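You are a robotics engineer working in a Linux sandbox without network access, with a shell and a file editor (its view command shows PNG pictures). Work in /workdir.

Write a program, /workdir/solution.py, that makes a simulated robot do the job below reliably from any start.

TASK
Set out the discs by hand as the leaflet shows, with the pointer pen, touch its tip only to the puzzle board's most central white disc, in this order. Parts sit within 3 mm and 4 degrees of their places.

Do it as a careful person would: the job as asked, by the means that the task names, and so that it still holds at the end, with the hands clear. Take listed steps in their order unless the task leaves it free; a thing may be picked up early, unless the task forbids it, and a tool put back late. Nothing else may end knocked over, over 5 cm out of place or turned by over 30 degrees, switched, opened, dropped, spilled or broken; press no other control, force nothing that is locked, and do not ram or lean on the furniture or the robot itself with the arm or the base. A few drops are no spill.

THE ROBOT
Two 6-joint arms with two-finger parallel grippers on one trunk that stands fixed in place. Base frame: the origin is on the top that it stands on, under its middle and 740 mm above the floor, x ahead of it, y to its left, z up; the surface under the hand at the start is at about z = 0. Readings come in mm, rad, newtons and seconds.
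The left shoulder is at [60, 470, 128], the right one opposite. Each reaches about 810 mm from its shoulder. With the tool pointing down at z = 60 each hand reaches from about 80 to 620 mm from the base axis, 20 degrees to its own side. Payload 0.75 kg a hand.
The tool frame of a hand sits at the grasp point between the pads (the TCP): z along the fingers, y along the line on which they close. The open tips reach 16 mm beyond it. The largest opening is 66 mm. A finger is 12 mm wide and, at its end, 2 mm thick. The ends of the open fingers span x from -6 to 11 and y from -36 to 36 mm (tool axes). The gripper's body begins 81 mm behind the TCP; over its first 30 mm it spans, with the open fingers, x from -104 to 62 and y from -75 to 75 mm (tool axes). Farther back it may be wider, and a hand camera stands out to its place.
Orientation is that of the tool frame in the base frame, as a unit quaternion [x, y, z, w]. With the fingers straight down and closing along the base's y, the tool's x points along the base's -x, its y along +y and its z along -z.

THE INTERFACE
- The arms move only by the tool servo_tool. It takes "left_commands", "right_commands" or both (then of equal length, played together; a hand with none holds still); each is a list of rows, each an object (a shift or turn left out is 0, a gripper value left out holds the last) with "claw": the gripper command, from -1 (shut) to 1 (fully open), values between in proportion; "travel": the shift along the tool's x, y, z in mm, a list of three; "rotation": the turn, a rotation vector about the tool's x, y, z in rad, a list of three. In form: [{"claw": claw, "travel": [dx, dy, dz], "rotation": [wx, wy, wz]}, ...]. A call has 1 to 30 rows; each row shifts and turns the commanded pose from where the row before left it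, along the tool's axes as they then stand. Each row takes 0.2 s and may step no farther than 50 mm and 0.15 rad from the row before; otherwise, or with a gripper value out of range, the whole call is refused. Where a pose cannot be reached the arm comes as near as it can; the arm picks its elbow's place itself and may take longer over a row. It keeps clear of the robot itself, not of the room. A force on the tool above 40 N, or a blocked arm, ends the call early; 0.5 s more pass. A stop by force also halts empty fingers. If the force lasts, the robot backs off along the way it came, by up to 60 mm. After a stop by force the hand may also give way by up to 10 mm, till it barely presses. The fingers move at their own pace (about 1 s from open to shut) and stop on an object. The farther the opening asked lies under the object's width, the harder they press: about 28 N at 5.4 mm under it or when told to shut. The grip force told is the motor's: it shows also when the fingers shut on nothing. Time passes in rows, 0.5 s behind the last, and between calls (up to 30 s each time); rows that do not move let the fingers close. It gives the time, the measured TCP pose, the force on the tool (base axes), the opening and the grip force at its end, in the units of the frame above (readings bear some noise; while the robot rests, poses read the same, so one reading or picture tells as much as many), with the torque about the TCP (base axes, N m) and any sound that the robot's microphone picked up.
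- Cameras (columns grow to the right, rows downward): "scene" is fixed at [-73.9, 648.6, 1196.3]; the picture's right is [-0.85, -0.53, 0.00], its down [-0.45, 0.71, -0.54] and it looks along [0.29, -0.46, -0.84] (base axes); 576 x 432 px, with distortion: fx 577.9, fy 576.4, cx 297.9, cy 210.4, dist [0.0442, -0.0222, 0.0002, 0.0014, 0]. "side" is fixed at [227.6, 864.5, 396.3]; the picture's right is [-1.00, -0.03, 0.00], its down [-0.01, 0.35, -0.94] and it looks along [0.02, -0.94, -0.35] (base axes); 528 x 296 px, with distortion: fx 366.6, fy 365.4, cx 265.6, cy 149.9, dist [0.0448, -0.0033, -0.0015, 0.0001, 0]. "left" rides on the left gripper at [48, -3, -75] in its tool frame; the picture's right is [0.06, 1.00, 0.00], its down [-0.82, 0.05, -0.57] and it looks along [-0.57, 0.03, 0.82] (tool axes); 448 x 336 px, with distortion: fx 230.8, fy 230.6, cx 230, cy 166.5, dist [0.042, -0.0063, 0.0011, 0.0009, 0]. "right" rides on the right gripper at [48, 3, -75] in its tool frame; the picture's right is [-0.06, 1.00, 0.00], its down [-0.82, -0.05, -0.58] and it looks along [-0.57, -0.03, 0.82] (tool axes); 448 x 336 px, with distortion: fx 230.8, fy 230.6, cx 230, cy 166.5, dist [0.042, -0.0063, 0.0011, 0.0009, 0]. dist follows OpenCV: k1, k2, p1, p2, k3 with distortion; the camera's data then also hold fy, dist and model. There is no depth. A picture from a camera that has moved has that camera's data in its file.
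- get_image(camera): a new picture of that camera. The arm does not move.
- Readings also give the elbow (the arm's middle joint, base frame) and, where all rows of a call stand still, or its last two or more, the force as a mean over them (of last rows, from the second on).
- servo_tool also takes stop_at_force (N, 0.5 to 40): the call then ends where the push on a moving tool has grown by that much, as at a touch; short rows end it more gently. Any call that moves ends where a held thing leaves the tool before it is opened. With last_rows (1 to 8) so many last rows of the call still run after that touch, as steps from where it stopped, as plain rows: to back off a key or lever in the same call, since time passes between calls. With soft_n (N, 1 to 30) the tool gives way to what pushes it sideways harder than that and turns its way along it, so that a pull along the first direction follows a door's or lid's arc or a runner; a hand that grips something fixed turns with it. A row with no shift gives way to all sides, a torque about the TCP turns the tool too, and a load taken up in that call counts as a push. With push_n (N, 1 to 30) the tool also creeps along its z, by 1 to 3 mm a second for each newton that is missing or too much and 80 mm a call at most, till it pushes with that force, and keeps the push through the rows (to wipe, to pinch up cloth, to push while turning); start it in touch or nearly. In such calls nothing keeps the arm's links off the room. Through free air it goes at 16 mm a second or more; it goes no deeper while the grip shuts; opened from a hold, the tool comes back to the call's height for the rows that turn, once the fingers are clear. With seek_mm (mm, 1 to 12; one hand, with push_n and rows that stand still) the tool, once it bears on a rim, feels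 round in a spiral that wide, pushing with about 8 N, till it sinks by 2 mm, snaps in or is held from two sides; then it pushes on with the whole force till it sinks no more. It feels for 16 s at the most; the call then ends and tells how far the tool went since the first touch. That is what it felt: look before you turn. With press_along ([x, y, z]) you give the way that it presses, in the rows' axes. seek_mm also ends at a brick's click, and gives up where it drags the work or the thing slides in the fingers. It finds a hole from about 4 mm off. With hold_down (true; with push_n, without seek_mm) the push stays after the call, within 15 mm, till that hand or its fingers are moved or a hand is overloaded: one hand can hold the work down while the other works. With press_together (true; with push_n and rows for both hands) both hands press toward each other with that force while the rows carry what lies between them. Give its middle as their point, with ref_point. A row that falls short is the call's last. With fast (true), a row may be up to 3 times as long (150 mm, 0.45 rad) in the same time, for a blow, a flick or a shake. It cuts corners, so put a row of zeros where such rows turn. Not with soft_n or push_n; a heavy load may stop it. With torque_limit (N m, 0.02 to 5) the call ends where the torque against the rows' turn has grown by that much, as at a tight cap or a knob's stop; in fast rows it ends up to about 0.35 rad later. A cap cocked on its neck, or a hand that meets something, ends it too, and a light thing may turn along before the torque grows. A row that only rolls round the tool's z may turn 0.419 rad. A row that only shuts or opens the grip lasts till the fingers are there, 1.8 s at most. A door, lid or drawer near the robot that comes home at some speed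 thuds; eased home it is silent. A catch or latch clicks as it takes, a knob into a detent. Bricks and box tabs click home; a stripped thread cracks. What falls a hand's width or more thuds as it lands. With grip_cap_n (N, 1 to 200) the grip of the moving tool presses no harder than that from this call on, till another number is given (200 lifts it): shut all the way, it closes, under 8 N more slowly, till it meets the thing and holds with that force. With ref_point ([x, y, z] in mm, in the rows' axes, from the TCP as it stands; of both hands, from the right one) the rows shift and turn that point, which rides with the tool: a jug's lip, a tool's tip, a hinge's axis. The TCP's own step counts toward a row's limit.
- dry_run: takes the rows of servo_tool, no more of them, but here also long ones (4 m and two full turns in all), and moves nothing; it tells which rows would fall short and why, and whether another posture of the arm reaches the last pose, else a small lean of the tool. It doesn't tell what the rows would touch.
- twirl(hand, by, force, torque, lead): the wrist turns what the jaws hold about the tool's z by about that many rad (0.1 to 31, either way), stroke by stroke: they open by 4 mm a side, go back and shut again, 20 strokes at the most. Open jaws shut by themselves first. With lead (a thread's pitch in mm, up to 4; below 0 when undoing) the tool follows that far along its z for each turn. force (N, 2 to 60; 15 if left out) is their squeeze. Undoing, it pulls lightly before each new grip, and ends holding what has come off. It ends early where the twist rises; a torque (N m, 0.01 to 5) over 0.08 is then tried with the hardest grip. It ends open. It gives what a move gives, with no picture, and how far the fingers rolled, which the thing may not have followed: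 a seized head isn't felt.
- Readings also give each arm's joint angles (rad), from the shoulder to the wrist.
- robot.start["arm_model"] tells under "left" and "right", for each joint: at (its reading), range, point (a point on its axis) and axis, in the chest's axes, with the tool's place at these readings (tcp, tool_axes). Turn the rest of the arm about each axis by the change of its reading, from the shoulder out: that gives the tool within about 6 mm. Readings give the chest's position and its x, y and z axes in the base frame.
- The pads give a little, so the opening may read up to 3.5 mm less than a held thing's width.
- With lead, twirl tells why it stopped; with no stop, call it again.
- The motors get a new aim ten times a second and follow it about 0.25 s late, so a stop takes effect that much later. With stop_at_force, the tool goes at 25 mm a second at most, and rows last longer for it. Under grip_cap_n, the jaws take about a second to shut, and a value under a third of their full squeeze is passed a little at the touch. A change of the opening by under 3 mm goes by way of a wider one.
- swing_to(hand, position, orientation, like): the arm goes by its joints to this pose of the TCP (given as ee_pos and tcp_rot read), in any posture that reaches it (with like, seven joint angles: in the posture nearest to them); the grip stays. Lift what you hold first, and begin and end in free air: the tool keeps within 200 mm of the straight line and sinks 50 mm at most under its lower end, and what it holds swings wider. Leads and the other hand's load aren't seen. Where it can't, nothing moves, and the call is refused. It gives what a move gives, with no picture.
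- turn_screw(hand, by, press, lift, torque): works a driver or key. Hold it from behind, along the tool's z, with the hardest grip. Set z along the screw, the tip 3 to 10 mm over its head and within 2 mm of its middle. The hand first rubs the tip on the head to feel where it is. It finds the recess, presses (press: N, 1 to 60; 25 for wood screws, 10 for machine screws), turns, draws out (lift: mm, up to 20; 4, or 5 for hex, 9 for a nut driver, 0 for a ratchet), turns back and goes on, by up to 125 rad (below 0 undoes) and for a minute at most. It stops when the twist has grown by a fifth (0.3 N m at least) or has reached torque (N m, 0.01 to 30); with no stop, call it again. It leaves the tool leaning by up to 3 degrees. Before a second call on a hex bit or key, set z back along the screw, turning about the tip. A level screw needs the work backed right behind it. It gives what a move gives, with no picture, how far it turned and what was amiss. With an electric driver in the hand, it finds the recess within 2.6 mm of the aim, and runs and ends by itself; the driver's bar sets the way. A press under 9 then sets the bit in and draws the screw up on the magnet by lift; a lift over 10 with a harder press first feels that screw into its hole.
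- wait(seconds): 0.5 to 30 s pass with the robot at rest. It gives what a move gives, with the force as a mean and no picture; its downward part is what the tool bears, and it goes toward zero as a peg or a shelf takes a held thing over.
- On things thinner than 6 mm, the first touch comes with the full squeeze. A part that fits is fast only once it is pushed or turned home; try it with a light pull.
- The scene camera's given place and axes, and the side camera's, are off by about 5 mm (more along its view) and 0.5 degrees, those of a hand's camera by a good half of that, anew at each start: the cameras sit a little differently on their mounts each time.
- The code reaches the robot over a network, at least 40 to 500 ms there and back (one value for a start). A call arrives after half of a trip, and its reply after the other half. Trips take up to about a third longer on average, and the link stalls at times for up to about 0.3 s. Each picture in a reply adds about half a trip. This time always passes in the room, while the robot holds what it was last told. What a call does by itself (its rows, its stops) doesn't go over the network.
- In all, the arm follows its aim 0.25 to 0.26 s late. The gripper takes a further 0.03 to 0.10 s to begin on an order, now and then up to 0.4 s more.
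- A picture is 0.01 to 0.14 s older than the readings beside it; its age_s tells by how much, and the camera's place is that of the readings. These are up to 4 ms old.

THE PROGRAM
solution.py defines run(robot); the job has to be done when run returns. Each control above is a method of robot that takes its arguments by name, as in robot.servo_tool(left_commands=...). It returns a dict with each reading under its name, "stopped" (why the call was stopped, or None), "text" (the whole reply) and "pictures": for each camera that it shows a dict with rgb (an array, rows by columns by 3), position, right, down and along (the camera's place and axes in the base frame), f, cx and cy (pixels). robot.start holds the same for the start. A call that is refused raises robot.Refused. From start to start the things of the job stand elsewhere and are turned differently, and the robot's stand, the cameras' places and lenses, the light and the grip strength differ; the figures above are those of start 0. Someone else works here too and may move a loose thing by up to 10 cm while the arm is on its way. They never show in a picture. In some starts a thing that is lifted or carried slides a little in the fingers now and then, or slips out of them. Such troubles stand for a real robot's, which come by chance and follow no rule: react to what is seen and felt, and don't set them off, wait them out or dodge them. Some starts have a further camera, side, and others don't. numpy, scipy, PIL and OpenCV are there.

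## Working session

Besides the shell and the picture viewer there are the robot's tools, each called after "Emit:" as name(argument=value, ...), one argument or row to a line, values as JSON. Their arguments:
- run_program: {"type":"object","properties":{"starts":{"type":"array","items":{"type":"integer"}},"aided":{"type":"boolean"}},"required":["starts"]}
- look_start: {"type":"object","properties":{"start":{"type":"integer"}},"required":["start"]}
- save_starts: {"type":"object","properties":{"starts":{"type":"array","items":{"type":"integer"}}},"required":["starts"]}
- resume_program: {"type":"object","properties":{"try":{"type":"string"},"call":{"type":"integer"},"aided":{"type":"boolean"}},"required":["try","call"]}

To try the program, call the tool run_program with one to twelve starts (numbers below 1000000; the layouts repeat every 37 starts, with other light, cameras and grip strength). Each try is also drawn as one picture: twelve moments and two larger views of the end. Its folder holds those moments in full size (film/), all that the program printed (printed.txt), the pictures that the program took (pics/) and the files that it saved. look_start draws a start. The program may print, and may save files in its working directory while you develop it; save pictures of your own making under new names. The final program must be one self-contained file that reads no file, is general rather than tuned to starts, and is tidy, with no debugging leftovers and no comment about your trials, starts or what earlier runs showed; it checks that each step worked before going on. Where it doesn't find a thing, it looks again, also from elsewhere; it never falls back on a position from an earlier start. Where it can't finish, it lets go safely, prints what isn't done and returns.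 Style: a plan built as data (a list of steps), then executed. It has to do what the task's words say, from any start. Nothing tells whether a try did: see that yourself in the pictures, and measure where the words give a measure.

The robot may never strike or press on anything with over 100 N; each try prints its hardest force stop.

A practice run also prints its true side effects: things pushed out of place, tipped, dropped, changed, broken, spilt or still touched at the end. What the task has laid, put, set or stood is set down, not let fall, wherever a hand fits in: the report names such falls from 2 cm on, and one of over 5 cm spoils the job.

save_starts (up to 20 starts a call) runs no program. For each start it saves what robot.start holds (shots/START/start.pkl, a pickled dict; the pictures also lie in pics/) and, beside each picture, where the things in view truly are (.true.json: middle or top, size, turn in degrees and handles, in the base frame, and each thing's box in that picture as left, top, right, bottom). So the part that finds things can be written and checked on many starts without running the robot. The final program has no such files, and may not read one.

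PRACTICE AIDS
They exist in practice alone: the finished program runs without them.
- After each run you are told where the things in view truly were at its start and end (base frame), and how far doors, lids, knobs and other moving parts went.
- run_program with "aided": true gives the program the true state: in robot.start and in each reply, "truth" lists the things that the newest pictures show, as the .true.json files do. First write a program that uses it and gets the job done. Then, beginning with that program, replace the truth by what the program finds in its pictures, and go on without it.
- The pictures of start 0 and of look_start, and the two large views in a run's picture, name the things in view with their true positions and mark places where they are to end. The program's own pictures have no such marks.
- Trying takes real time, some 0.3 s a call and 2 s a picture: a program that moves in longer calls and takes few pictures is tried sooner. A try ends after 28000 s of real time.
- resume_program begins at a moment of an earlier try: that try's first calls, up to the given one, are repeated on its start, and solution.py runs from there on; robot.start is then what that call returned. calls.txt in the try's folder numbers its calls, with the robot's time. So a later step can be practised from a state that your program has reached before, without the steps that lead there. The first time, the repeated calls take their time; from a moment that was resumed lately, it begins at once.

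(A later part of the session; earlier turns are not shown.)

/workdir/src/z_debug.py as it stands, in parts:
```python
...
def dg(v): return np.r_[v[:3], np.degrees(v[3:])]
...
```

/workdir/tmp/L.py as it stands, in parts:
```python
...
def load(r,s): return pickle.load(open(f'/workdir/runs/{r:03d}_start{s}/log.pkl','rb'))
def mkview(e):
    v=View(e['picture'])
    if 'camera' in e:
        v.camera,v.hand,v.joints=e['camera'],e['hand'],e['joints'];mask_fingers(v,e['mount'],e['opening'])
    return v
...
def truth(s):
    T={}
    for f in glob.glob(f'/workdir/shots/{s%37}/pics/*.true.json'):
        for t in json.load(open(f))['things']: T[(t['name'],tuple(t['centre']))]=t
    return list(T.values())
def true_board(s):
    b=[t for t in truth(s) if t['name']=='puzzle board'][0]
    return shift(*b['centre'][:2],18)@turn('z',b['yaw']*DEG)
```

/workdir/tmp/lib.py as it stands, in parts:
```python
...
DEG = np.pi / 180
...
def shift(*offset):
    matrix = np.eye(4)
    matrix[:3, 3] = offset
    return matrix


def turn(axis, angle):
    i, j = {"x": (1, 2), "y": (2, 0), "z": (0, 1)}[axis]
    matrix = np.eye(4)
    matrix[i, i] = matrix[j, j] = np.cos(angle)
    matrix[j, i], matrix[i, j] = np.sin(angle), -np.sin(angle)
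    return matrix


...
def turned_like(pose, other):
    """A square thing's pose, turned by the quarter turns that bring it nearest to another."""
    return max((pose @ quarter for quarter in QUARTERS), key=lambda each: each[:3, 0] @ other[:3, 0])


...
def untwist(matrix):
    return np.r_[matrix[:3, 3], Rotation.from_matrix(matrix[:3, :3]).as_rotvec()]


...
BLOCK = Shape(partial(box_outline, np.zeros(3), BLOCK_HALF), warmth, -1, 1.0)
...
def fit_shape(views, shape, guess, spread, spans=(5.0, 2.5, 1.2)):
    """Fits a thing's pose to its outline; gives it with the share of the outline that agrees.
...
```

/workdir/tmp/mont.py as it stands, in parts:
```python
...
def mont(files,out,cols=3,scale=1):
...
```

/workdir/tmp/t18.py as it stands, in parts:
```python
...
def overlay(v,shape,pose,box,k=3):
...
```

```bash
cd /workdir && cat src/a_base.py
```

```text
"""Sets out a Reversi puzzle from its leaflet, then points at the most central white disc.

Lengths are in mm and angles in rad; poses are 4x4 matrices in the base frame. The board's grid
serves as the target that calibrates both arms and their cameras.
"""

import itertools
from collections import Counter, namedtuple
from contextlib import suppress
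from copy import copy
from functools import partial

import cv2
import numpy as np
from numpy.linalg import inv, norm
from scipy import ndimage
from scipy.optimize import least_squares, linear_sum_assignment
from scipy.spatial.transform import Rotation

# The board's frame lies in the middle of its top, with the red stripe toward -y.
CELLS, PITCH = 6, 54.0
FIELD_HALF, BOARD_HALF, BOARD_TOP, POCKET_DEPTH = CELLS * PITCH / 2, 180.0, 18.0, 5.0
ALL_CELLS = list(itertools.product(range(CELLS), repeat=2))
DISC_RADIUS, DISC_HEIGHT = 20.0, 13.0
BLOCK_HALF, BLOCK_TOP, HOLE_FLOOR = np.array([30.0, 30.0, 29.0]), 58.0, 6.0
# The pen's frame lies where its square body is gripped; its upper end and its tip are so far from there.
PEN_HALF, PEN_END, PEN_TIP = np.array([6.6, 6.6, 57.0]), 22.0, 118.0

FULL_OPENING = 66.0
FINGERTIPS = (3.2, 0.0, 16.5)
UP = np.array([0.0, 0.0, 1.0])
DEG = np.pi / 180


class Trouble(Exception):
    """A step did not work."""


# ---------------------------------------------------------------- geometry

def shift(*offset):
    matrix = np.eye(4)
    matrix[:3, 3] = offset
    return matrix


def turn(axis, angle):
    i, j = {"x": (1, 2), "y": (2, 0), "z": (0, 1)}[axis]
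    matrix = np.eye(4)
    matrix[i, i] = matrix[j, j] = np.cos(angle)
    matrix[j, i], matrix[i, j] = np.sin(angle), -np.sin(angle)
    return matrix


QUARTERS = [turn("z", count * np.pi / 2) for count in range(4)]


def turned_like(pose, other):
    """A square thing's pose, turned by the quarter turns that bring it nearest to another."""
    return max((pose @ quarter for quarter in QUARTERS), key=lambda each: each[:3, 0] @ other[:3, 0])


def twist(vector):
    """The pose made of a shift and a rotation vector."""
    matrix = shift(*vector[:3])
    matrix[:3, :3] = cv2.Rodrigues(np.array(vector[3:], float))[0]
    return matrix


def untwist(matrix):
    return np.r_[matrix[:3, 3], Rotation.from_matrix(matrix[:3, :3]).as_rotvec()]


def apply(matrix, points):
    return np.asarray(points, float) @ matrix[:3, :3].T + matrix[:3, 3]


def unit(vectors):
    return vectors / np.maximum(norm(vectors, axis=-1, keepdims=True), 1e-9)


def raised(pose, height):
    return shift(0, 0, height) @ pose


def bearing(vector):
    return np.arctan2(vector[1], vector[0])


def toward(angle):
    """The level unit vector (or vectors) with this bearing."""
    return np.stack([np.cos(angle), np.sin(angle), np.zeros_like(angle)], -1)


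def ring(count):
    return toward(np.arange(count) * 2 * np.pi / count)


def lattice(*axes):
    """All points with the given coordinates, indexed in the order of the axes."""
    return np.stack(np.meshgrid(*axes, indexing="ij"), -1).astype(float)


def patch(centre, half, step):
    """A level square of points."""
    line = np.arange(-half, half + step / 2, step)
    return lattice(line, line, [0])[:, :, 0] + centre


def peak(scores):
    return np.unravel_index(np.nanargmax(scores), scores.shape)


def cell_point(cell):
    """The middle of a (column, row) cell in the board's frame."""
    middle = (CELLS - 1) / 2
    return np.array([cell[0] - middle, middle - cell[1], 0.0]) * PITCH


def cell_name(cell):
    return f"{chr(ord('a') + cell[0])}{cell[1] + 1}"


# ---------------------------------------------------------------- pictures

class View:
    """A picture, the pose of its camera, and the pixels that the fingers leave free."""

    def __init__(self, picture):
        self.rgb = cv2.GaussianBlur(np.asarray(picture["rgb"], np.float32), (0, 0), 0.6)
        self.focal = np.array([picture["f"], picture.get("fy", picture["f"])], float)
        self.middle = np.array([picture["cx"], picture["cy"]], float)
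        self.dist = np.array(picture.get("dist", np.zeros(5)), float)
        axes = np.array([picture[name] for name in ("right", "down", "along")]).T
        self.camera = shift(*picture["position"])
        self.camera[:3, :3] = Rotation.from_matrix(axes).as_matrix()
        self.free = np.ones(self.rgb.shape[:2], bool)

    def distort(self, flat):
        k1, k2, p1, p2, k3 = self.dist
        x, y = flat[..., 0], flat[..., 1]
        rr = x * x + y * y
        gain = 1 + rr * (k1 + rr * (k2 + rr * k3))
        return np.stack([x * gain + 2 * p1 * x * y + p2 * (rr + 2 * x * x),
                         y * gain + 2 * p2 * x * y + p1 * (rr + 2 * y * y)], -1)

    def pixels(self, points, camera=None):
        local = apply(inv(self.camera if camera is None else camera), points)
        flat = np.clip(local[..., :2] / np.maximum(local[..., 2:], 1e-3), -1.6, 1.6)
        return self.distort(flat) * self.focal + self.middle

    def rays(self, pixels):
        """Lines of sight in the camera's frame."""
        seen = (np.asarray(pixels, float) - self.middle) / self.focal
        flat = seen.copy()
        for _ in range(5):
            flat += seen - self.distort(flat)
        return np.concatenate([flat, np.ones_like(flat[..., :1])], -1)

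    def sample(self, image, pixels):
        """Values of a one-channel image; NaN outside the picture and behind the fingers."""
        image = np.where(self.free, image, np.nan).astype(np.float32)
        return ndimage.map_coordinates(image, [pixels[..., 1], pixels[..., 0]], order=1, cval=np.nan)

    def colours(self, pixels):
        return np.stack([self.sample(self.rgb[..., k], pixels) for k in range(3)], -1)

    def colours_at(self, frame, points):
        return self.colours(self.pixels(apply(frame, points)))


def is_green(rgb):
    red, green, blue = np.moveaxis(rgb, -1, 0)
    return (green - red > 0.25 * green + 4) & (green > 0.9 * blue)


def is_pale(rgb):
    return (rgb[..., 0] > 70) & (rgb[..., 0] > 0.85 * rgb[..., 1])


def redness(rgb):
    return np.nan_to_num((rgb[..., 0] + rgb[..., 2] - 2 * rgb[..., 1]) / (rgb.sum(-1) + 40))


def find_edges(view, image, pixels, normals, span, gamma=2.2):
    """Where the image rises most along each normal, and by what ratio (as a logarithm)."""
    steps = np.arange(-span - 3, span + 3.1, 0.25)
    profile = view.sample(image, pixels[:, None] + steps[None, :, None] * normals[:, None])
    level, steps = np.log(profile + 12), steps[6:-6]
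    ratio = np.nan_to_num(level[:, 12:] - level[:, :-12]) * (np.abs(steps + 0.5) < span + 0.6)
    best = ratio.argmax(1)
    light = profile ** gamma
    slope = np.nan_to_num(light[:, 8:-4] - light[:, 4:-8]) * (np.abs(steps - steps[best, None] - 0.5) < 2.6)
    weight = np.clip(slope - 0.5 * slope.max(1, keepdims=True), 0, None) + 1e-9
    offset = (weight * steps).sum(1) / weight.sum(1)
    seen = np.isfinite(profile[:, len(profile[0]) // 2]) & (np.abs(steps[best] + 0.5) < span + 0.4)
    return pixels + offset[:, None] * normals, ratio.max(1) * seen


# ---------------------------------------------------------------- seeing the fingers

def finger_edge(sign, opening, outer, back):
    """Points on a finger's outline as its camera sees it, so far back from the fingertips."""
    back = np.asarray(back, float)
    across = opening / 2 + (0.8 + 0.548 * back) * outer
    return np.stack([(5.1 + 0.17 * back) * (1 if outer else -1), sign * across, -back], -1)


def fit_camera_mount(views, mount):
    """Corrects the camera's pose on the hand by the outline of the open fingers."""
    view = copy(views[0])
    view.free = True
    image = np.mean([each.rgb.max(2) for each in views], 0)
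    points, normals = [], []
    for sign in (-1, 1):
        end = np.linspace((3, sign * FULL_OPENING / 2, 0), (-3, sign * FULL_OPENING / 2, 0), 10)
        for line in (finger_edge(sign, FULL_OPENING, True, np.linspace(22, 3, 20)), end,
                     finger_edge(sign, FULL_OPENING, False, np.linspace(2, 25, 20))):
            first, last = view.pixels(line[[0, -1]], mount)
            along = unit(last - first)
            points.extend(line)
            normals.extend([sign * np.array([-along[1], along[0]])] * len(line))
    points, normals = np.array(points), np.array(normals)

    guesses = lattice(np.arange(-9, 9.1, 0.6), np.arange(-9, 9.1, 0.6), np.arange(-10, 11, 2.5)).reshape(-1, 3)
    pixels = view.pixels(apply(inv(mount), points) - guesses[:, None], np.eye(4))
    level = np.log(image + 15)
    contrast = view.sample(level, pixels + 2.5 * normals) - view.sample(level, pixels - 2.5 * normals)
    change = np.r_[guesses[np.nansum(np.clip(contrast, -1, 1), 1).argmax()], 0, 0, 0]
    for span in (4, 3):
        found, ratio = find_edges(view, image, view.pixels(points, mount @ twist(change)), normals, span)

        def misfit(vector):
            gaps = ((view.pixels(points, mount @ twist(vector)) - found) * normals).sum(1)
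            return np.r_[gaps[ratio > 0.15], vector[3:] * (300, 300, 30)]

        fit = least_squares(misfit, change, loss="soft_l1", f_scale=0.3, x_scale="jac")
        change = fit.x
    if (np.abs(fit.fun) < 0.7).sum() < 0.6 * len(points):
        return None
    return mount @ twist(change)


def mask_fingers(view, mount, opening):
    height, width = view.free.shape
    hidden = np.zeros((height, width), np.uint8)
    for sign in (-1, 1):
        outline = view.pixels(np.r_[finger_edge(sign, opening, True, [32, 0]),
                                    finger_edge(sign, opening, False, [0, 40, 70])], mount)
        side = width / 2 + sign * width
        outline = np.r_[outline, [[side, 2 * height], [side, outline[0, 1]]]]
        cv2.fillPoly(hidden, [outline.round().astype(np.int32)], 1)
    view.free = cv2.dilate(hidden, np.ones((7, 7), np.uint8)) == 0


# ---------------------------------------------------------------- seeing the board

def stripe_side(samplers, lead):
    """The quarter turns of a board's frame that bring its -y side to the red stripe, or None.

    Each sampler gives the colours that one picture shows at points in that frame. The stripe's side
    has to be redder than every other by the lead.
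    """
    edge = lattice(np.arange(-45, 46, 5), np.arange(-176, -163, 2), [0])[:, :, 0]
    scores = [max(redness(colours_at(apply(quarter, edge))).max(1).mean() for colours_at in samplers)
              for quarter in QUARTERS]
    return np.argmax(scores) if np.diff(np.sort(scores))[-1] > lead else None


def spot_board(views):
    """A rough pose of the green field, up to quarter turns, or None."""
    step = 4.0
    ground = patch((330, 0, BOARD_TOP), 440, step)
    green = np.any([is_green(view.colours(view.pixels(ground))) for view in views], 0)
    green = cv2.morphologyEx(green.astype(np.float32), cv2.MORPH_CLOSE, np.ones((3, 3)))
    best = (0.35 * (2 * FIELD_HALF / step) ** 2, None)
    for yaw in np.arange(-45, 45, 1.5) * DEG:
        reach = np.abs(apply(turn("z", -yaw), patch((0, 0, 0), 280, step))).max(-1)
        kernel = np.where(reach < FIELD_HALF, 1.0, -1.0 * (reach < FIELD_HALF + 35))
        score = cv2.filter2D(green, -1, kernel, borderType=cv2.BORDER_CONSTANT)
        if score.max() > best[0]:
            best = (score.max(), shift(*ground[peak(score)]) @ turn("z", yaw))
    return best[1]


def field_mismatch(view, camera, offsets):
    """The area that contradicts the board's outline, for each offset of the camera over it."""
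    ground = patch((0, 0, 0), 300, 6).reshape(-1, 3)
    colours = view.colours(view.pixels(ground, camera))
    reach = np.abs(ground + np.asarray(offsets)[:, None]).max(-1)
    astray = (reach > FIELD_HALF + 4) & (reach < FIELD_HALF + PITCH) & is_green(colours)
    bare = (reach < FIELD_HALF - 4) & (reach > FIELD_HALF - PITCH / 2) & is_pale(colours)
    return 36.0 * (astray | bare).sum(1)


def lock_on_pockets(view, camera, leeway):
    """Corrects a camera's pose over the board until the pockets fall into their lattice."""
    ground = patch((0, 0, 0), 240, 4)
    colours = view.colours(view.pixels(ground, camera))
    green = ndimage.binary_erosion(is_green(colours)) & (norm(ground - camera[:3, 3], axis=-1) < 2 * camera[2, 3])
    if green.sum() < 400:
        return None
    level = np.where(green, np.log(np.nan_to_num(colours[..., 1]) + 10), 0)
    level -= ndimage.gaussian_filter(level, 6) / (ndimage.gaussian_filter(green * 1.0, 6) + 1e-6)
    every = 1 + green.sum() // 2000
    weights, sights = np.clip(level[green], -0.25, 0.25)[::every], (ground[green] - camera[:3, 3])[::every]
    angles = np.arange(-leeway, leeway + 0.1, 2.0) * DEG
    heights = camera[2, 3] + np.arange(-12, 13, 6)
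    best = (0.0,)
    for vector in itertools.product([0], [0], [0], angles, angles, np.arange(-8, 8.1, 2) * DEG):
        swing = twist(vector)
        rays = apply(swing, sights)
        spots = camera[:2, 3] + heights[:, None, None] * rays[:, :2] / -rays[:, 2:]
        phase = (spots * (2 * np.pi / PITCH)).astype(np.float32)
        waves = weights @ np.cos(phase) + 1j * (weights @ np.sin(phase))
        scores = np.abs(waves).prod(1)
        if scores.max() > best[0]:
            best = (scores.max(), swing, heights[scores.argmax()], waves[scores.argmax()])
    _, swing, height, wave = best
    locked = swing @ camera
    locked[:3, 3] = np.r_[camera[:2, 3] - np.angle(wave) * PITCH / (2 * np.pi), height]
    offsets = patch((0, 0, 0), 2 * PITCH, PITCH).reshape(-1, 3)
    cost = field_mismatch(view, locked, offsets) + 5 * norm(locked[:3, 3] + offsets - camera[:3, 3], axis=1)
    return shift(*offsets[cost.argmin()]) @ locked


def fit_grid(view, camera):
    """The camera's exact pose in the board's frame from the grid lines, or None."""
    closed = cv2.morphologyEx(view.rgb, cv2.MORPH_CLOSE, cv2.getStructuringElement(cv2.MORPH_ELLIPSE, (9, 9)))
    field = ndimage.binary_erosion(is_green(cv2.GaussianBlur(closed, (0, 0), 1.0)), iterations=2)
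    darkness = (closed[..., 1] - view.rgb[..., 1]) / (closed[..., 1] + 10) * field
    middles = lattice(np.arange(1, CELLS) * PITCH - FIELD_HALF,
                      np.arange(PITCH / 4 - FIELD_HALF, FIELD_HALF, PITCH / 2), [0]).reshape(-1, 3)
    across = np.repeat(np.eye(3)[:2], len(middles), 0)
    middles, along = np.r_[middles, middles[:, [1, 0, 2]]], across[:, [1, 0, 2]]
    pieces = middles[:, None] + np.linspace(-10, 10, 11)[:, None] * along[:, None]
    for span in (5.5, 4.5, 3.0, 2.5):
        steps = np.arange(-span, span + 0.01, 0.25)
        points = pieces[:, None] + steps[:, None, None] * across[:, None, None]
        dark = np.nan_to_num(view.sample(darkness, view.pixels(points, camera)))
        profile = np.minimum(dark, 1.5 * np.quantile(dark, 0.25, axis=2, keepdims=True)).mean(2)
        best, top = profile.argmax(1), profile.max(1, keepdims=True)
        weight = np.clip(profile - top / 2, 0, None) * (np.abs(steps - steps[best, None]) < 2.1) + 1e-9
        good = (top[:, 0] > 0.05) & (best > 0) & (best < len(steps) - 1)
        if good.sum() < 14:
            return None
        found = (middles + ((weight * steps).sum(1) / weight.sum(1))[:, None] * across)[good]
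        local, pixels = apply(inv(camera), found), view.pixels(found, camera)
        sideways = view.pixels(found + across[good], camera) - pixels
        lengthways = unit(view.pixels(found + along[good], camera) - pixels)
        scale = np.abs(sideways[:, 0] * lengthways[:, 1] - sideways[:, 1] * lengthways[:, 0])

        def misfit(vector):
            moved = camera @ twist(vector)
            rays = local @ moved[:3, :3].T
            spots = moved[:3, 3] - rays * (moved[2, 3] / rays[:, 2:])
            return ((spots - middles[good]) * across[good]).sum(1) * scale

        fit = least_squares(misfit, np.zeros(6), loss="cauchy", f_scale=span / 6, x_scale=[1] * 3 + [0.005] * 3)
        camera = camera @ twist(fit.x)
    agreeing = np.flatnonzero(good)[np.abs(fit.fun) < 0.5]
    lines = [{middles[k, axis] for k in agreeing if across[k, axis]} for axis in (0, 1)]
    if len(agreeing) < max(14, 0.75 * good.sum()) or min(map(len, lines)) < 2:
        return None
    return camera


def see_board(view, board, leeway=None):
    """The board's pose as this view shows it, near the expected one, or None.

    With a leeway (the camera's unknown tilt in degrees), it may lie up to two cells away.
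    """
    camera = inv(board) @ view.camera
    if leeway is not None:
        camera = lock_on_pockets(view, camera, leeway)
    if camera is not None:
        camera = fit_grid(view, camera)
    if camera is None or field_mismatch(view, camera, [(0, 0, 0)])[0] > 2500:
        return None
    return view.camera @ inv(camera)
```

```bash
cd /workdir && cat src/b_disc.py src/c_leaf.py src/d_kin.py; cat tmp/n.sh tmp/L.py tmp/t5.py tmp/sub.py
```

```text
# ---------------------------------------------------------------- seeing the loose things

class Disc:
    """A loose disc: its upper colour, and the pose of its middle with z toward that colour."""

    def __init__(self, colour, pose):
        self.colour, self.pose, self.at = colour, pose, pose[:3, 3]


def disc_outline(eye):
    """Points and tangents of the outline of a disc's upper half, anticlockwise for the eye.

    The rounded rim makes it a little smaller and lower than the disc.
    """
    radial = ring(48)
    side_shows = (radial @ eye > DISC_RADIUS)[:, None]
    return radial * (DISC_RADIUS - 0.27) + UP * np.where(side_shows, 0.4, DISC_HEIGHT / 2 - 0.5), np.cross(UP, radial)


def box_outline(middle, half, eye):
    """Points and tangents of a box's outline, anticlockwise for the eye."""
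    faces = np.r_[np.eye(3), -np.eye(3)]
    front = faces @ (eye - middle) > np.abs(faces) @ half
    points, tangents = [], []
    for shown, hidden in itertools.product(faces[front], faces[~front]):
        along = np.cross(shown, hidden)
        if along.any():
            count = int(4 + norm(np.cross(along * half, unit(eye - middle))) / 3)
            points.extend((shown + hidden + np.linspace(-0.8, 0.8, count)[:, None] * along) * half)
            tangents.extend([along] * count)
    return middle + np.array(points), np.array(tangents)


def held_pen_outline(eye):
    """The pen's outline, with the near edge of its upper end, which lies in the hand's shade."""
    points, tangents = PEN.outline(eye)
    edge = np.linspace((-PEN_HALF[0], -4, PEN_END), (-PEN_HALF[0], 4, PEN_END), 8)
    return np.r_[points, edge], np.r_[tangents, [(0, 1, 0)] * len(edge)]


def warmth(rgb):
    """Higher on the pen's block than on the table, in shade and in light that bleaches them."""
    red, green, blue = np.moveaxis(np.log(rgb + 40) - 0.37 * np.log(262 - rgb), -1, 0)
    return np.clip(45 * (red - green) + 55 * (red - blue), 0, None)


# A shape shows in one channel, which rises (1) or falls (-1) outward across its outline.
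Shape = namedtuple("Shape", "outline channel outward gamma")
DISCS = {"white": Shape(disc_outline, lambda rgb: rgb.min(-1), -1, 1.0),
         "black": Shape(disc_outline, lambda rgb: rgb.max(-1), 1, 2.2)}
BLOCK = Shape(partial(box_outline, np.zeros(3), BLOCK_HALF), warmth, -1, 1.0)
PEN = Shape(partial(box_outline, UP * (PEN_END - PEN_HALF[2]), PEN_HALF), lambda rgb: rgb.min(-1), -1, 1.0)
HELD_PEN = PEN._replace(outline=held_pen_outline)


def soften(gaps, scale):
    """Residuals under which outliers count little."""
    return np.sign(gaps) * scale * np.sqrt(np.log1p((gaps / scale) ** 2))


def fit_shape(views, shape, guess, spread, spans=(5.0, 2.5, 1.2)):
    """Fits a thing's pose to its outline; gives it with the share of the outline that agrees.

    The spread tells how far the guess may be off: three shifts and three turns in its own frame.
    """
    images = [shape.channel(view.rgb) for view in views]
    change = np.zeros(6)
    for span in spans:
        pose, edges, shown = guess @ twist(change * spread), [], 0
        for view, image in zip(views, images):
            points, tangents = shape.outline(apply(inv(pose), view.camera[:3, 3]))
            pixels = view.pixels(apply(pose, points))
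            along = unit(view.pixels(apply(pose, points + tangents)) - pixels)
            normals = np.c_[-along[:, 1], along[:, 0]]
            reach = max(2, round(span * view.focal[0] / norm(view.camera[:3, 3] - pose[:3, 3])))
            found, ratio = find_edges(view, image, pixels, shape.outward * normals, reach, shape.gamma)
            edges.append((view, points[ratio > 0.1], found[ratio > 0.1], normals[ratio > 0.1]))
            shown += np.isfinite(view.sample(image, pixels + 2 * normals)).sum()

        def misfit(vector):
            moved = guess @ twist(vector * spread)
            gaps = [((view.pixels(apply(moved, points)) - found) * normals).sum(1)
                    for view, points, found, normals in edges]
            return np.r_[soften(np.concatenate(gaps), 0.3 * span), vector]

        fit = least_squares(misfit, change, ftol=1e-4)
        change = fit.x
    agreeing = (np.abs(fit.fun[:-6]) < soften(1.0, 0.3 * spans[-1])).sum()
    return guess @ twist(change * spread), agreeing / max(shown, 26)


def best_fit(views, shape, guesses, spread):
    """The best of the fits from several guesses; straying from the first guess counts against a fit."""
    def merit(fit):
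        astray = untwist(inv(guesses[0]) @ fit[0])
        return fit[1] - 0.01 * norm(astray[:3]) - 0.3 * norm(astray[3:])

    return max((fit_shape(views, shape, guess, spread) for guess in guesses), key=merit)


def share_shown(view, point, radius):
    """How much of a level circle a view shows steeply enough to measure it."""
    rim = view.sample(view.rgb[..., 0], view.pixels(point + ring(12) * radius))
    return np.isfinite(rim).mean() * (unit(view.camera[:3, 3] - point)[2] > np.cos(50 * DEG))


def spot_discs(view):
    """Rough discs for the round, untinted blobs of a disc's size."""
    step = 2.5
    ground = patch((*view.camera[:2, 3], DISC_HEIGHT), 1.1 * view.camera[2, 3], step)
    colours = view.colours(view.pixels(ground))
    tinted = ndimage.uniform_filter(1.0 * (np.ptp(colours, axis=-1) > 0.3 * colours.max(-1) + 8), 9)
    for colour, least in (("white", 0.1), ("black", 0.25)):
        level = -DISCS[colour].outward * np.log(DISCS[colour].channel(colours) + 12)
        level = np.pad(level, 14, constant_values=np.nan)

        def around(radius):
            moves = (-ring(24)[:, :2] * radius / step).round().astype(int)
            return np.array([np.roll(level, move, (0, 1))[14:-14, 14:-14] for move in moves])

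        inside = np.sort(np.nan_to_num(np.minimum(around(14), around(6)), nan=-9), 0)[4]
        contrast = inside - np.fmin(around(25), around(29))
        score = np.sort(np.nan_to_num(contrast, nan=-1), 0)[8] * (tinted < 0.4)
        labels, count = ndimage.label(score > least)
        for blob in (labels == label for label in range(1, count + 1)):
            if blob.sum() >= 4:
                yield Disc(colour, shift(*np.average(ground[blob], 0, score[blob])[:2], DISC_HEIGHT / 2))


def spot_blocks(views):
    """Rough poses, up to quarter turns, of the few places that look most like the pen's block."""
    step = 3.0
    ground = lattice(np.arange(-60, 700, step), np.arange(-620, 620, step), [0])[:, :, 0]
    evidence = np.zeros(ground.shape[:2], np.float32)
    for view in views:
        image = warmth(view.rgb)
        top, foot = (view.sample(image, view.pixels(ground + UP * height)) for height in (BLOCK_TOP, 5))
        table = max(np.quantile(image[view.free], 0.8), 25)
        evidence += np.nan_to_num(np.clip(np.minimum(top, foot) / table - 1.05, 0, 0.2))
    yaws, scores = np.arange(-45, 45, 5) * DEG, []
    for yaw in yaws:
        reach = np.abs(apply(turn("z", -yaw), patch((0, 0, 0), 60, step))).max(-1) / BLOCK_HALF[0]
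        inside, outside = (reach > 0.4) & (reach < 1), (reach >= 1) & (reach < 1.4)
        scores.append(cv2.filter2D(evidence, -1, inside / inside.sum() - outside / outside.sum()))
    scores = np.array(scores)
    for _ in range(3):
        if scores.max() > 0.05:
            which, *place = peak(scores)
            point = ground[tuple(place)]
            yield shift(*point[:2], BLOCK_HALF[2]) @ turn("z", yaws[which])
            scores *= norm(ground - point, axis=-1) > 15


# ---------------------------------------------------------------- reading the leaflet

DIAGRAM_CORNERS = np.array([(-1, 1), (1, 1), (1, -1), (-1, -1)])
# The sheet's frame lies in the middle of its foot, with y up the sheet; the plan view is square.
SHEET_SLOPE, SHEET_WIDTH, SHEET_LENGTH = 60 * DEG, 420.0, 305.0
PLAN_VIEW_CORNERS = np.c_[DIAGRAM_CORNERS * 52 + (101, 70), np.zeros(4)]


def find_diagrams(view):
    """The corners of the dark four-sided board pictures that lie wholly on paper."""
    red = view.rgb[..., 0]
    paper = cv2.morphologyEx(red, cv2.MORPH_CLOSE, np.ones((151, 151), np.uint8))
    dark = cv2.morphologyEx(np.uint8(red < 0.5 * paper), cv2.MORPH_OPEN, np.ones((5, 5), np.uint8))
    for contour in cv2.findContours(dark * view.free, cv2.RETR_LIST, cv2.CHAIN_APPROX_NONE)[0]:
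        area = cv2.contourArea(contour)
        rough = cv2.approxPolyDP(cv2.convexHull(contour), 0.035 * cv2.arcLength(contour, True), True)[:, 0]
        if not 1800 < area < 25000 or len(rough) != 4 or area < 0.9 * cv2.contourArea(rough):
            continue
        sides = []
        for first, last in zip(rough, np.roll(rough, -1, 0)):
            along = unit(last - first)
            normals = np.tile([along[1], -along[0]], (20, 1))
            found, ratio = find_edges(view, red, np.linspace(first, last, 26)[3:-3], normals, 4)
            if (ratio > 0.4).sum() >= 16:
                flat = view.rays(found[ratio > 0.4])[:, :2] * view.focal
                dx, dy, x, y = cv2.fitLine(flat.astype(np.float32), cv2.DIST_L1, 0, 0.01, 0.01).ravel()
                sides.append(np.cross([x, y, 1], [dx, dy, 0]) * np.r_[view.focal, 1])
        if len(sides) == 4:
            corners = np.cross(np.roll(sides, 1, 0), sides)
            yield corners / corners[:, 2:]


def read_diagram(view, corners):
    """The discs that a board picture shows, with its corners in the order of DIAGRAM_CORNERS."""
    def sampler(rays):
        mapping = cv2.getPerspectiveTransform(np.float32(DIAGRAM_CORNERS * BOARD_HALF), np.float32(rays[:, :2]))

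        def colours_at(points):
            flat = (points + UP) @ mapping.T
            return view.colours(view.distort(flat[..., :2] / flat[..., 2:]) * view.focal + view.middle)
        return colours_at

    side = stripe_side([sampler(corners)], 0.08)
    if side is None:
        return None
    corners = np.roll(corners, side, 0)
    samples = np.array([cell_point(cell) for cell in ALL_CELLS])[:, None] + np.r_[ring(6) * 3, ring(12) * 8]
    cells = np.median(sampler(corners)(samples), 1)
    empty = np.median(cells, 0)
    if not is_green(empty):
        return None
    greenness = (cells[:, 1] - cells[:, 0]) / (empty[1] - empty[0])
    pattern = [(cell, "white" if rgb[0] > 1.3 * empty[1] else "black")
               for cell, rgb, green in zip(ALL_CELLS, cells, greenness) if green < 0.5 or rgb[0] > 1.3 * empty[1]]
    return tuple(pattern), corners


def fit_sheet(view, corners):
    """The sheet's pose if these corners are those of its plan view, else None."""
    def pose(vector):
        return shift(*vector[:2], 0) @ turn("z", vector[2]) @ turn("x", SHEET_SLOPE)

    def misfit(vector):
        return (view.pixels(apply(pose(vector), PLAN_VIEW_CORNERS)) - view.pixels(corners, np.eye(4))).ravel()

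    guess = np.r_[apply(view.camera, 350 * corners.mean(0))[:2], -np.pi / 2]
    fit = least_squares(misfit, guess, x_scale=[1, 1, 0.01])
    return pose(fit.x) if np.abs(fit.fun).max() < 2 else None


# ---------------------------------------------------------------- the arms

class Linkage:
    """An arm's kinematics: waist, shoulder, elbow (0 when straight) and a spherical wrist."""

    def __init__(self, model, chest):
        shoulder, elbow, wrist = (np.array(model["point"][k]) for k in (1, 3, 5))
        self.shoulder = shoulder + chest
        self.upper, self.fore, self.hand = norm(elbow - shoulder), norm(wrist - elbow), norm(model["tcp"] - wrist)
        crook = model["at"][3] - np.arccos(unit(elbow - shoulder) @ unit(wrist - elbow))
        self.limits = np.delete(model["range"], 2, 0) + np.array([0, crook, -crook, 0, 0, 0])[:, None]
        self.limits[[2, 4], 0] = 0.2

    def frames(self, joints):
        """The poses of the elbow, the wrist and the fingertips."""
        elbow = shift(*self.shoulder) @ turn("z", joints[0]) @ turn("y", joints[1]) @ shift(0, 0, self.upper)
        wrist = elbow @ turn("y", joints[2]) @ shift(0, 0, self.fore)
        tool = wrist @ turn("z", joints[3]) @ turn("y", joints[4]) @ turn("z", joints[5]) @ shift(0, 0, self.hand)
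        return elbow, wrist, tool @ shift(*FINGERTIPS)

    def joints(self, tips):
        """The elbow-up joint angles for a pose of the fingertips; stretched if it is too far."""
        wrist = apply(tips, -np.array(FINGERTIPS) - (0, 0, self.hand)) - self.shoulder
        bend = (wrist @ wrist - self.upper ** 2 - self.fore ** 2) / (2 * self.upper * self.fore)
        waist, elbow = bearing(wrist), np.arccos(np.clip(bend, -1, 1))
        shoulder = (np.arctan2(norm(wrist[:2]), wrist[2])
                    - np.arctan2(self.fore * np.sin(elbow), self.upper + self.fore * np.cos(elbow)))
        rest = (turn("z", waist) @ turn("y", shoulder + elbow)).T @ tips
        return np.array([waist, shoulder, elbow, np.arctan2(rest[1, 2], rest[0, 2]),
                         np.arccos(np.clip(rest[2, 2], -1, 1)), np.arctan2(rest[2, 1], -rest[2, 0])])

    def margin(self, joints):
        return min((joints - self.limits[:, 0]).min(), (self.limits[:, 1] - joints).min())

#!/bin/bash
# usage: n.sh run start [grep]
f=$(ls -d /workdir/runs/0$1_start$2)/notes.txt
grep -E "${3:-.}" $f | sed 's/ | / /g; s/ d \[/ [/g; s/-0\.0/0/g; s/\b0\.0/0/g'
import pickle,time,json,glob,sys
exec(open('/workdir/tmp/lib.py').read())
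exec(open('/workdir/tmp/mont.py').read().split("if __name__")[0])
np.set_printoptions(precision=1,suppress=True,linewidth=200)
def dg(v): return np.r_[v[:3],np.degrees(v[3:])]
def load(r,s): return pickle.load(open(f'/workdir/runs/{r:03d}_start{s}/log.pkl','rb'))
def mkview(e):
    v=View(e['picture'])
    if 'camera' in e:
        v.camera,v.hand,v.joints=e['camera'],e['hand'],e['joints'];mask_fingers(v,e['mount'],e['opening'])
    return v
def bgr(e): return np.ascontiguousarray(e['picture']['rgb'][...,::-1])
def truth(s):
    T={}
    for f in glob.glob(f'/workdir/shots/{s%37}/pics/*.true.json'):
        for t in json.load(open(f))['things']: T[(t['name'],tuple(t['centre']))]=t
    return list(T.values())
def true_board(s):
    b=[t for t in truth(s) if t['name']=='puzzle board'][0]
    return shift(*b['centre'][:2],18)@turn('z',b['yaw']*DEG)
exec(open('/workdir/tmp/L.py').read())
def note(*a):pass
class Rob:pass
def mkjob(s):
    r=Rob();r.start=pickle.load(open(f'/workdir/shots/{s}/start.pkl','rb'));job=Job(r);job.board=true_board(s)
    for t in truth(s):
        if t['name']=='puzzle disc':job.discs.append(Disc('white' if t['tilt']>90 else 'black',shift(*t['centre'][:2],6.5)))
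        if t['name']=='pen block':job.block=shift(*t['centre'])@turn('z',t['yaw']*DEG)
        if t['name']=='leaflet':job.sheet=shift(*t['centre'][:2],0)@turn('z',t['yaw']*DEG)@shift(0,-97,0)@turn('x',SHEET_SLOPE)
    job.pattern={(1,1):'white',(2,2):'white',(2,1):'black',(2,3):'black',(3,2):'black',(3,3):'black',(4,3):'black'}
    return job
if __name__=='__main__':
  for s in map(int,sys.argv[1:]):
    job=mkjob(s);out=[];t=time.time()
    for arm in job.arms:
        def follow(poses,opening=None,arm=arm):arm.goal=poses[-1];arm.path=poses
        arm.follow=follow;job.park(arm)
    for cell in job.pattern:
        disc=job.choose_disc(cell);arm=job.nearest_arm(disc.at)
        strain,lean,h1,h2,sign=job.plan_transfer(arm,disc,cell);z=0
        try:
            job.make_way(arm);g=job.grip_pose(disc,h1,lean);job.travel(arm,raised(g,36),58)
            held=inv(g)@disc.pose@turn('z',h1);job.discs.remove(disc)
            job.travel(arm,job.entry_pose(cell,h2,sign*13*DEG,-3.5,36)@inv(held),40,load=np.c_[apply(held, ring(8) * 14), [7] * 8])
            z=max((p@held)[2,3] for p in arm.path)-6.5
        except Trouble as e:z=-1
        if disc in job.discs:job.discs.remove(disc)
        job.filled.add(cell);out.append(f"{arm.name[0]}{strain:.0f}/{lean/DEG:.0f}/{(h2-arm.stance(job.cell_pose(cell))[0])/DEG:.0f}{'+' if sign>0 else '-'}"+(f' Z{z:.0f}' if not 0<z<56 else ''))
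    print(s,*out,f'{time.time()-t:.0f}s',sep='  ')
def sub(path, old, new):
    s=open('/workdir/src/'+path.split('/')[-1]).read()
    assert s.count(old)==1,(path,old[:60],s.count(old))
    open('/workdir/src/'+path.split('/')[-1],'w').write(s.replace(old,new))
def between(path, start, end, new):
    s=open('/workdir/src/'+path.split('/')[-1]).read()
    a=s.index(start); b=s.index(end,a) if end else len(s)
    open('/workdir/src/'+path.split('/')[-1],'w').write(s[:a]+new+s[b:])
```

```bash
cd /workdir && for s in 1054 1035 1033; do echo "== $s"; tmp/n.sh 19 $s '^(pen|point|back)'; done; ls runs | tail -14
```

```text
== 1054
pen block [-0.5 -0.1] 0.75 pen [-2.9 -3.5 0.1 4.2 -2.0 0.4] 0.71 [-0.4 0.3 0.8] [0 -0.1 -0.1] grip 11.00 
point board [0.1 0.3 -0.2 0.1 0 0] held [1.5 -0.2 0.2 -0.7 0.2] 0.97 slant 24.00 [-0.2 0.1 -3.0] [7.0 0.9] [4.3 0.2] [1.5 -0.2] [0.2 3.8] [0.3 4.3] touch 0.30 
back board [0 0.2 0 0 -0.1 0] held [0.1 0 0.1 0.2 0] 1.00 block [-0.5 -2.3] 0.74 [0.8 -0.2 0.2] 
back board [0 -0.2 0 -0.1 0 0] held [1.8 0.1 -3.6 0.6 1.6] 0.87 block [-0.5 -0.7] 0.81 [0.1 0.4 0.7] 
back board [0.1 0 -0.3 0 0 0] held [0.6 -0.1 0.2 0.3 3.0] 0.76 block [-1.1 -3.5] 0.80 [0.1 0.2 0.3] 
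back board [-0.3 -0.5 0.5 -0.2 0 0] held [-0.5 0 -0.1 0.1 1.7] 0.78 block [-0.6 -6.1] 0.95 [-1.1 -1.0 -1.0] [-0.1 0.4 0.1] 
back board [-0.3 0 0.1 0 0 0] held [-1.6 0 -0.5 -0.2 -0.3] 0.82 block [-0.4 -2.9] 0.97 [0.8 0.3 -0.5] [0.6 0.1 0.3] [9.1 1.8] [6.1 1.1] [3.9 0.3] [0.5 0.8] [-2.3 0.3] [-2.9 10.1] floor -2.95 block [-0.2 -0.1] 0.88 pen [4.6 6.9 0 -3.0 1.9 0.2] 0.59
== 1035
pen block [-5.6 -11.4] 0.67 pen [-2.1 6.9 0.1 -2.9 -2.5 0.7] 0.43 
pen block [5.9 12.0] 0.72 pen [-2.6 -3.5 0.1 4.7 -1.0 -1.1] 0.79 [1.0 -0.1 2.6] [-0.4 0.3 1.0] grip 10.80 
point board [0.2 0 0 0.1 -0.1 0] held [-0.4 -0.1 -0.1 0.2 0.3] 0.88 slant 12.00 [0.6 0.4 4.4] [11.1 -3.0] [7.5 -0.4] [7.2 0.7] [4.4 1.1] [3.7 1.0] [0.3 1.3] [-1.5 6.2] [-1.7 8.2] touch -1.68 
back board [-0.2 0 -0.3 0 0 0] held [-0.1 0 -4.0 0.8 -0.1] 0.94 block [-6.7 -12.7] 0.67 [-0.1 0.1 0] 
back board [0.1 -0.1 0.2 0 0 0] held [0.1 0.1 0 0.4 0.6] 0.88 block [6.3 12.5] 0.77 [0.9 0.5 0.4] [0.4 -0.5 0.8] [9.2 -0.8] [5.8 -0.5] [2.9 -0.9] [0.3 -1.6] [-0.1 8.7] floor 06 block [-0.6 -0.5] 0.77 pen [-4.8 -5.5 -0.1 3.9 -2.2 0.9] 0.71
== 1033
pen block [-0.1 0.8] 0.87 pen [-2.6 -3.7 0 3.8 -0.6 -0.2] 0.71 [0.6 -0.3 1.9] [-0.1 -0.1 -1.1] grip 10.80 
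point board [0.2 0.1 -0.6 0 -0.1 0] held [1.8 -0.1 0.3 -0.2 0.3] 0.90 slant 12.00 [0.8 -0.4 0] [10.6 -0.5] [6.1 0.1] [5.2 0.1] [4.3 0.3] [1.3 -0.3] [-1.2 2.8] [-1.4 5.4] touch -1.43 
back board [0 0.2 -0.1 0 0 0] held [-0.1 0.1 -4.1 0.8 0] 1.00 block [-0.9 -1.5] 0.82 [-1.3 -0.7 -0.5] [-0.5 -0.2 -0.6] 
pen block [-0.3 -0.3] 0.79 pen [5.5 5.6 0 -2.6 -0.7 -0.2] 1.00 [0.2 -0.5 1.7] [1.1 0.4 0.8] grip 11.80 
back board [0.2 -0.2 0.5 0 0.1 0] held [1.0 0 0.4 -0.4 -0.4] 0.84 block [0.3 -0.3] 0.85 [-0.4 0 -0.9] [0.1 -0.3 0.9] [9.5 0.1] [6.7 0.2] [4.1 -0.9] [1.9 4.8] [1.8 7.3] [1.8 11.7] floor 1.80 block [-0.3 0.2] 0.86 pen [6.1 8.0 -0.1 -3.9 -0.5 0.7] 0.93
018_start1018
018_start1034
019_start1019
019_start1021
019_start1023
019_start1025
019_start1026
019_start1027
019_start1028
019_start1029
019_start1033
019_start1035
019_start1036
019_start1054
```

```bash
cd /workdir && cat tmp/t18.py tmp/mont.py; ls runs/019_start1035; cat runs/019_start1035/printed.txt; cat runs/019_start1054/printed.txt; cat runs/019_start1033/printed.txt
```

```text
exec(open('tmp/L.py').read())
def overlay(v,shape,pose,box,k=3):
    x0,y0,x1,y1=box
    im=cv2.resize(np.ascontiguousarray(v.rgb[y0:y1,x0:x1,::-1]).astype(np.uint8),None,fx=k,fy=k,interpolation=cv2.INTER_CUBIC)
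    points,tangents=shape.outline(apply(inv(pose),v.camera[:3,3]))
    px=v.pixels(apply(pose,points));al=unit(v.pixels(apply(pose,points+tangents))-px);n=np.c_[-al[:,1],al[:,0]]
    f,r=find_edges(v,shape.channel(v.rgb),px,shape.outward*n,3,shape.gamma)
    for p,q,rr,nn in zip(px,f,r,n):
        c=(0,255,0) if rr>.1 and abs((p-q)@nn)<1 else (0,0,255) if rr>.1 else (255,0,0)
        cv2.circle(im,tuple(((p-(x0,y0)+.5)*k).astype(int).tolist()),2,c,-1)
    return im
if __name__=='__main__':
  ims=[]
  for s in (1004,1005,1011,1014,1022,1030):
    d=load(15,s);e=[e for e in d['log'] if e['kind']=='look' and 'measure_pen' in e['by']][0];v=mkview(e)
    for down in (0,8)[:1+(s==1030)]:
        g=v.hand@inv(Job.PEN_GRIP)
        pose,q=fit_shape([v],PEN,g@shift(0,0,-down),(1.5,.5,.5,.02,.07,.01))
        print(s,dg(untwist(inv(g)@pose)),round(q,2));ims.append(overlay(v,PEN,pose,(205,40,265,200)))
  mont(ims,'tmp/a.png',7)
import cv2,numpy as np,sys
def mont(files,out,cols=3,scale=1):
    ims=[cv2.imread(f) if isinstance(f,str) else f for f in files]
    ims=[cv2.resize(i,None,fx=scale,fy=scale,interpolation=cv2.INTER_CUBIC if scale>1 else cv2.INTER_AREA) for i in ims]
    h=max(i.shape[0] for i in ims);w=max(i.shape[1] for i in ims)
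    rows=(len(ims)+cols-1)//cols
    M=np.zeros((rows*h,cols*w,3),np.uint8)
    for k,i in enumerate(ims):
        M[k//cols*h:k//cols*h+i.shape[0],k%cols*w:k%cols*w+i.shape[1]]=i
    cv2.imwrite(out,M)
if __name__=='__main__':
    mont(sys.argv[4:],sys.argv[1],int(sys.argv[2]),float(sys.argv[3]))
calls.txt
film
film.png
log.pkl
notes.txt
pics
printed.txt
solution.py
Trying to take the pen: the pen does not stand in its block.
Trying to put the pen back: the right hand has met something.
Done.
calls 444 cpu 24
Trying to put the pen back: the right hand has met something.
Trying to put the pen back: the right hand has met something.
Trying to put the pen back: the right hand has met something.
Trying to put the pen back: the right hand has met something.
Done.
calls 483 cpu 25
Trying to set a white disc on c3: the right hand has not yet seated the disc.
  [427] descend/follow/follow/send stopped=stopped in row 2 (right hand): the held thing left the tool; the commanded pose is now the measured one []
Trying to put the pen back: the right hand was stopped (stopped in row 2 (right hand): the held thing left the tool; the commanded pose is now the measured one).
Done.
calls 472 cpu 24
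```

```bash
cd /workdir && cat > tmp/u1.py <<'EOF'
__name__='x'
exec(open('tmp/t18.py').read())
ims=[]
for s in (1035,1054):
    d=load(19,s)
    es=[e for e in d['log'] if e['kind']=='look' and 'look_at_block' in e['by']]
    b=[t for t in truth(s) if t['name']=='pen block'][0]
    tb=true_board(s); B=d['board']
    # truth block in the program's frame
    Tb=turned_like(tb,B)
    blk=B@inv(Tb)@shift(*b['centre'])@turn('z',b['yaw']*DEG)
    print(s,len(es),blk[:3,3],b)
    for e in es[:4]:
        v=mkview(e)
        pose,q=fit_shape([v],BLOCK,blk,(6,6,.5,0,0,.3),(8,5,3,2))
        print(dg(untwist(inv(blk)@pose)),round(q,2))
        ims.append(overlay(v,BLOCK,pose,(100,60,360,336),2))
mont(ims,'tmp/a.png',4)
EOF
python3 tmp/u1.py
```

```text
1035 5 [ 437.8 -329.2   28.8] {'name': 'pen block', 'centre': [424.0, -335.0, 29.0], 'size': [60.0, 60.0, 58.0], 'yaw': -118.0, 'tilt': 0, 'foot_top_z': [0.0, 58.0], 'box': [-1, 150, 11, 157]}
[-1.6  2.2 -0.2 -0.  -0.   0.5] 0.63
[-2.4  1.9 -0.4 -0.  -0.   0.5] 0.69
[-1.   1.9 -0.2  0.  -0.   0.3] 0.63
[-2.   1.7 -0.1  0.  -0.   1. ] 0.77
1054 7 [ 238.2 -252.7   29.5] {'name': 'pen block', 'centre': [229.0, -242.0, 29.0], 'size': [60.0, 60.0, 58.0], 'yaw': -87.0, 'tilt': 0, 'foot_top_z': [0.0, 58.0], 'box': [-4, 7, 5, 27]}
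[-0.2 -0.3 -0.2 -0.  -0.  -0.8] 0.73
[ 2.1 -0.9 -0.2 -0.   0.  -0.4] 0.74
[ 2.9 -1.5 -0.2 -0.   0.   0.1] 0.78
[ 6.3 -2.8 -0.2 -0.   0.   0.1] 0.82
```

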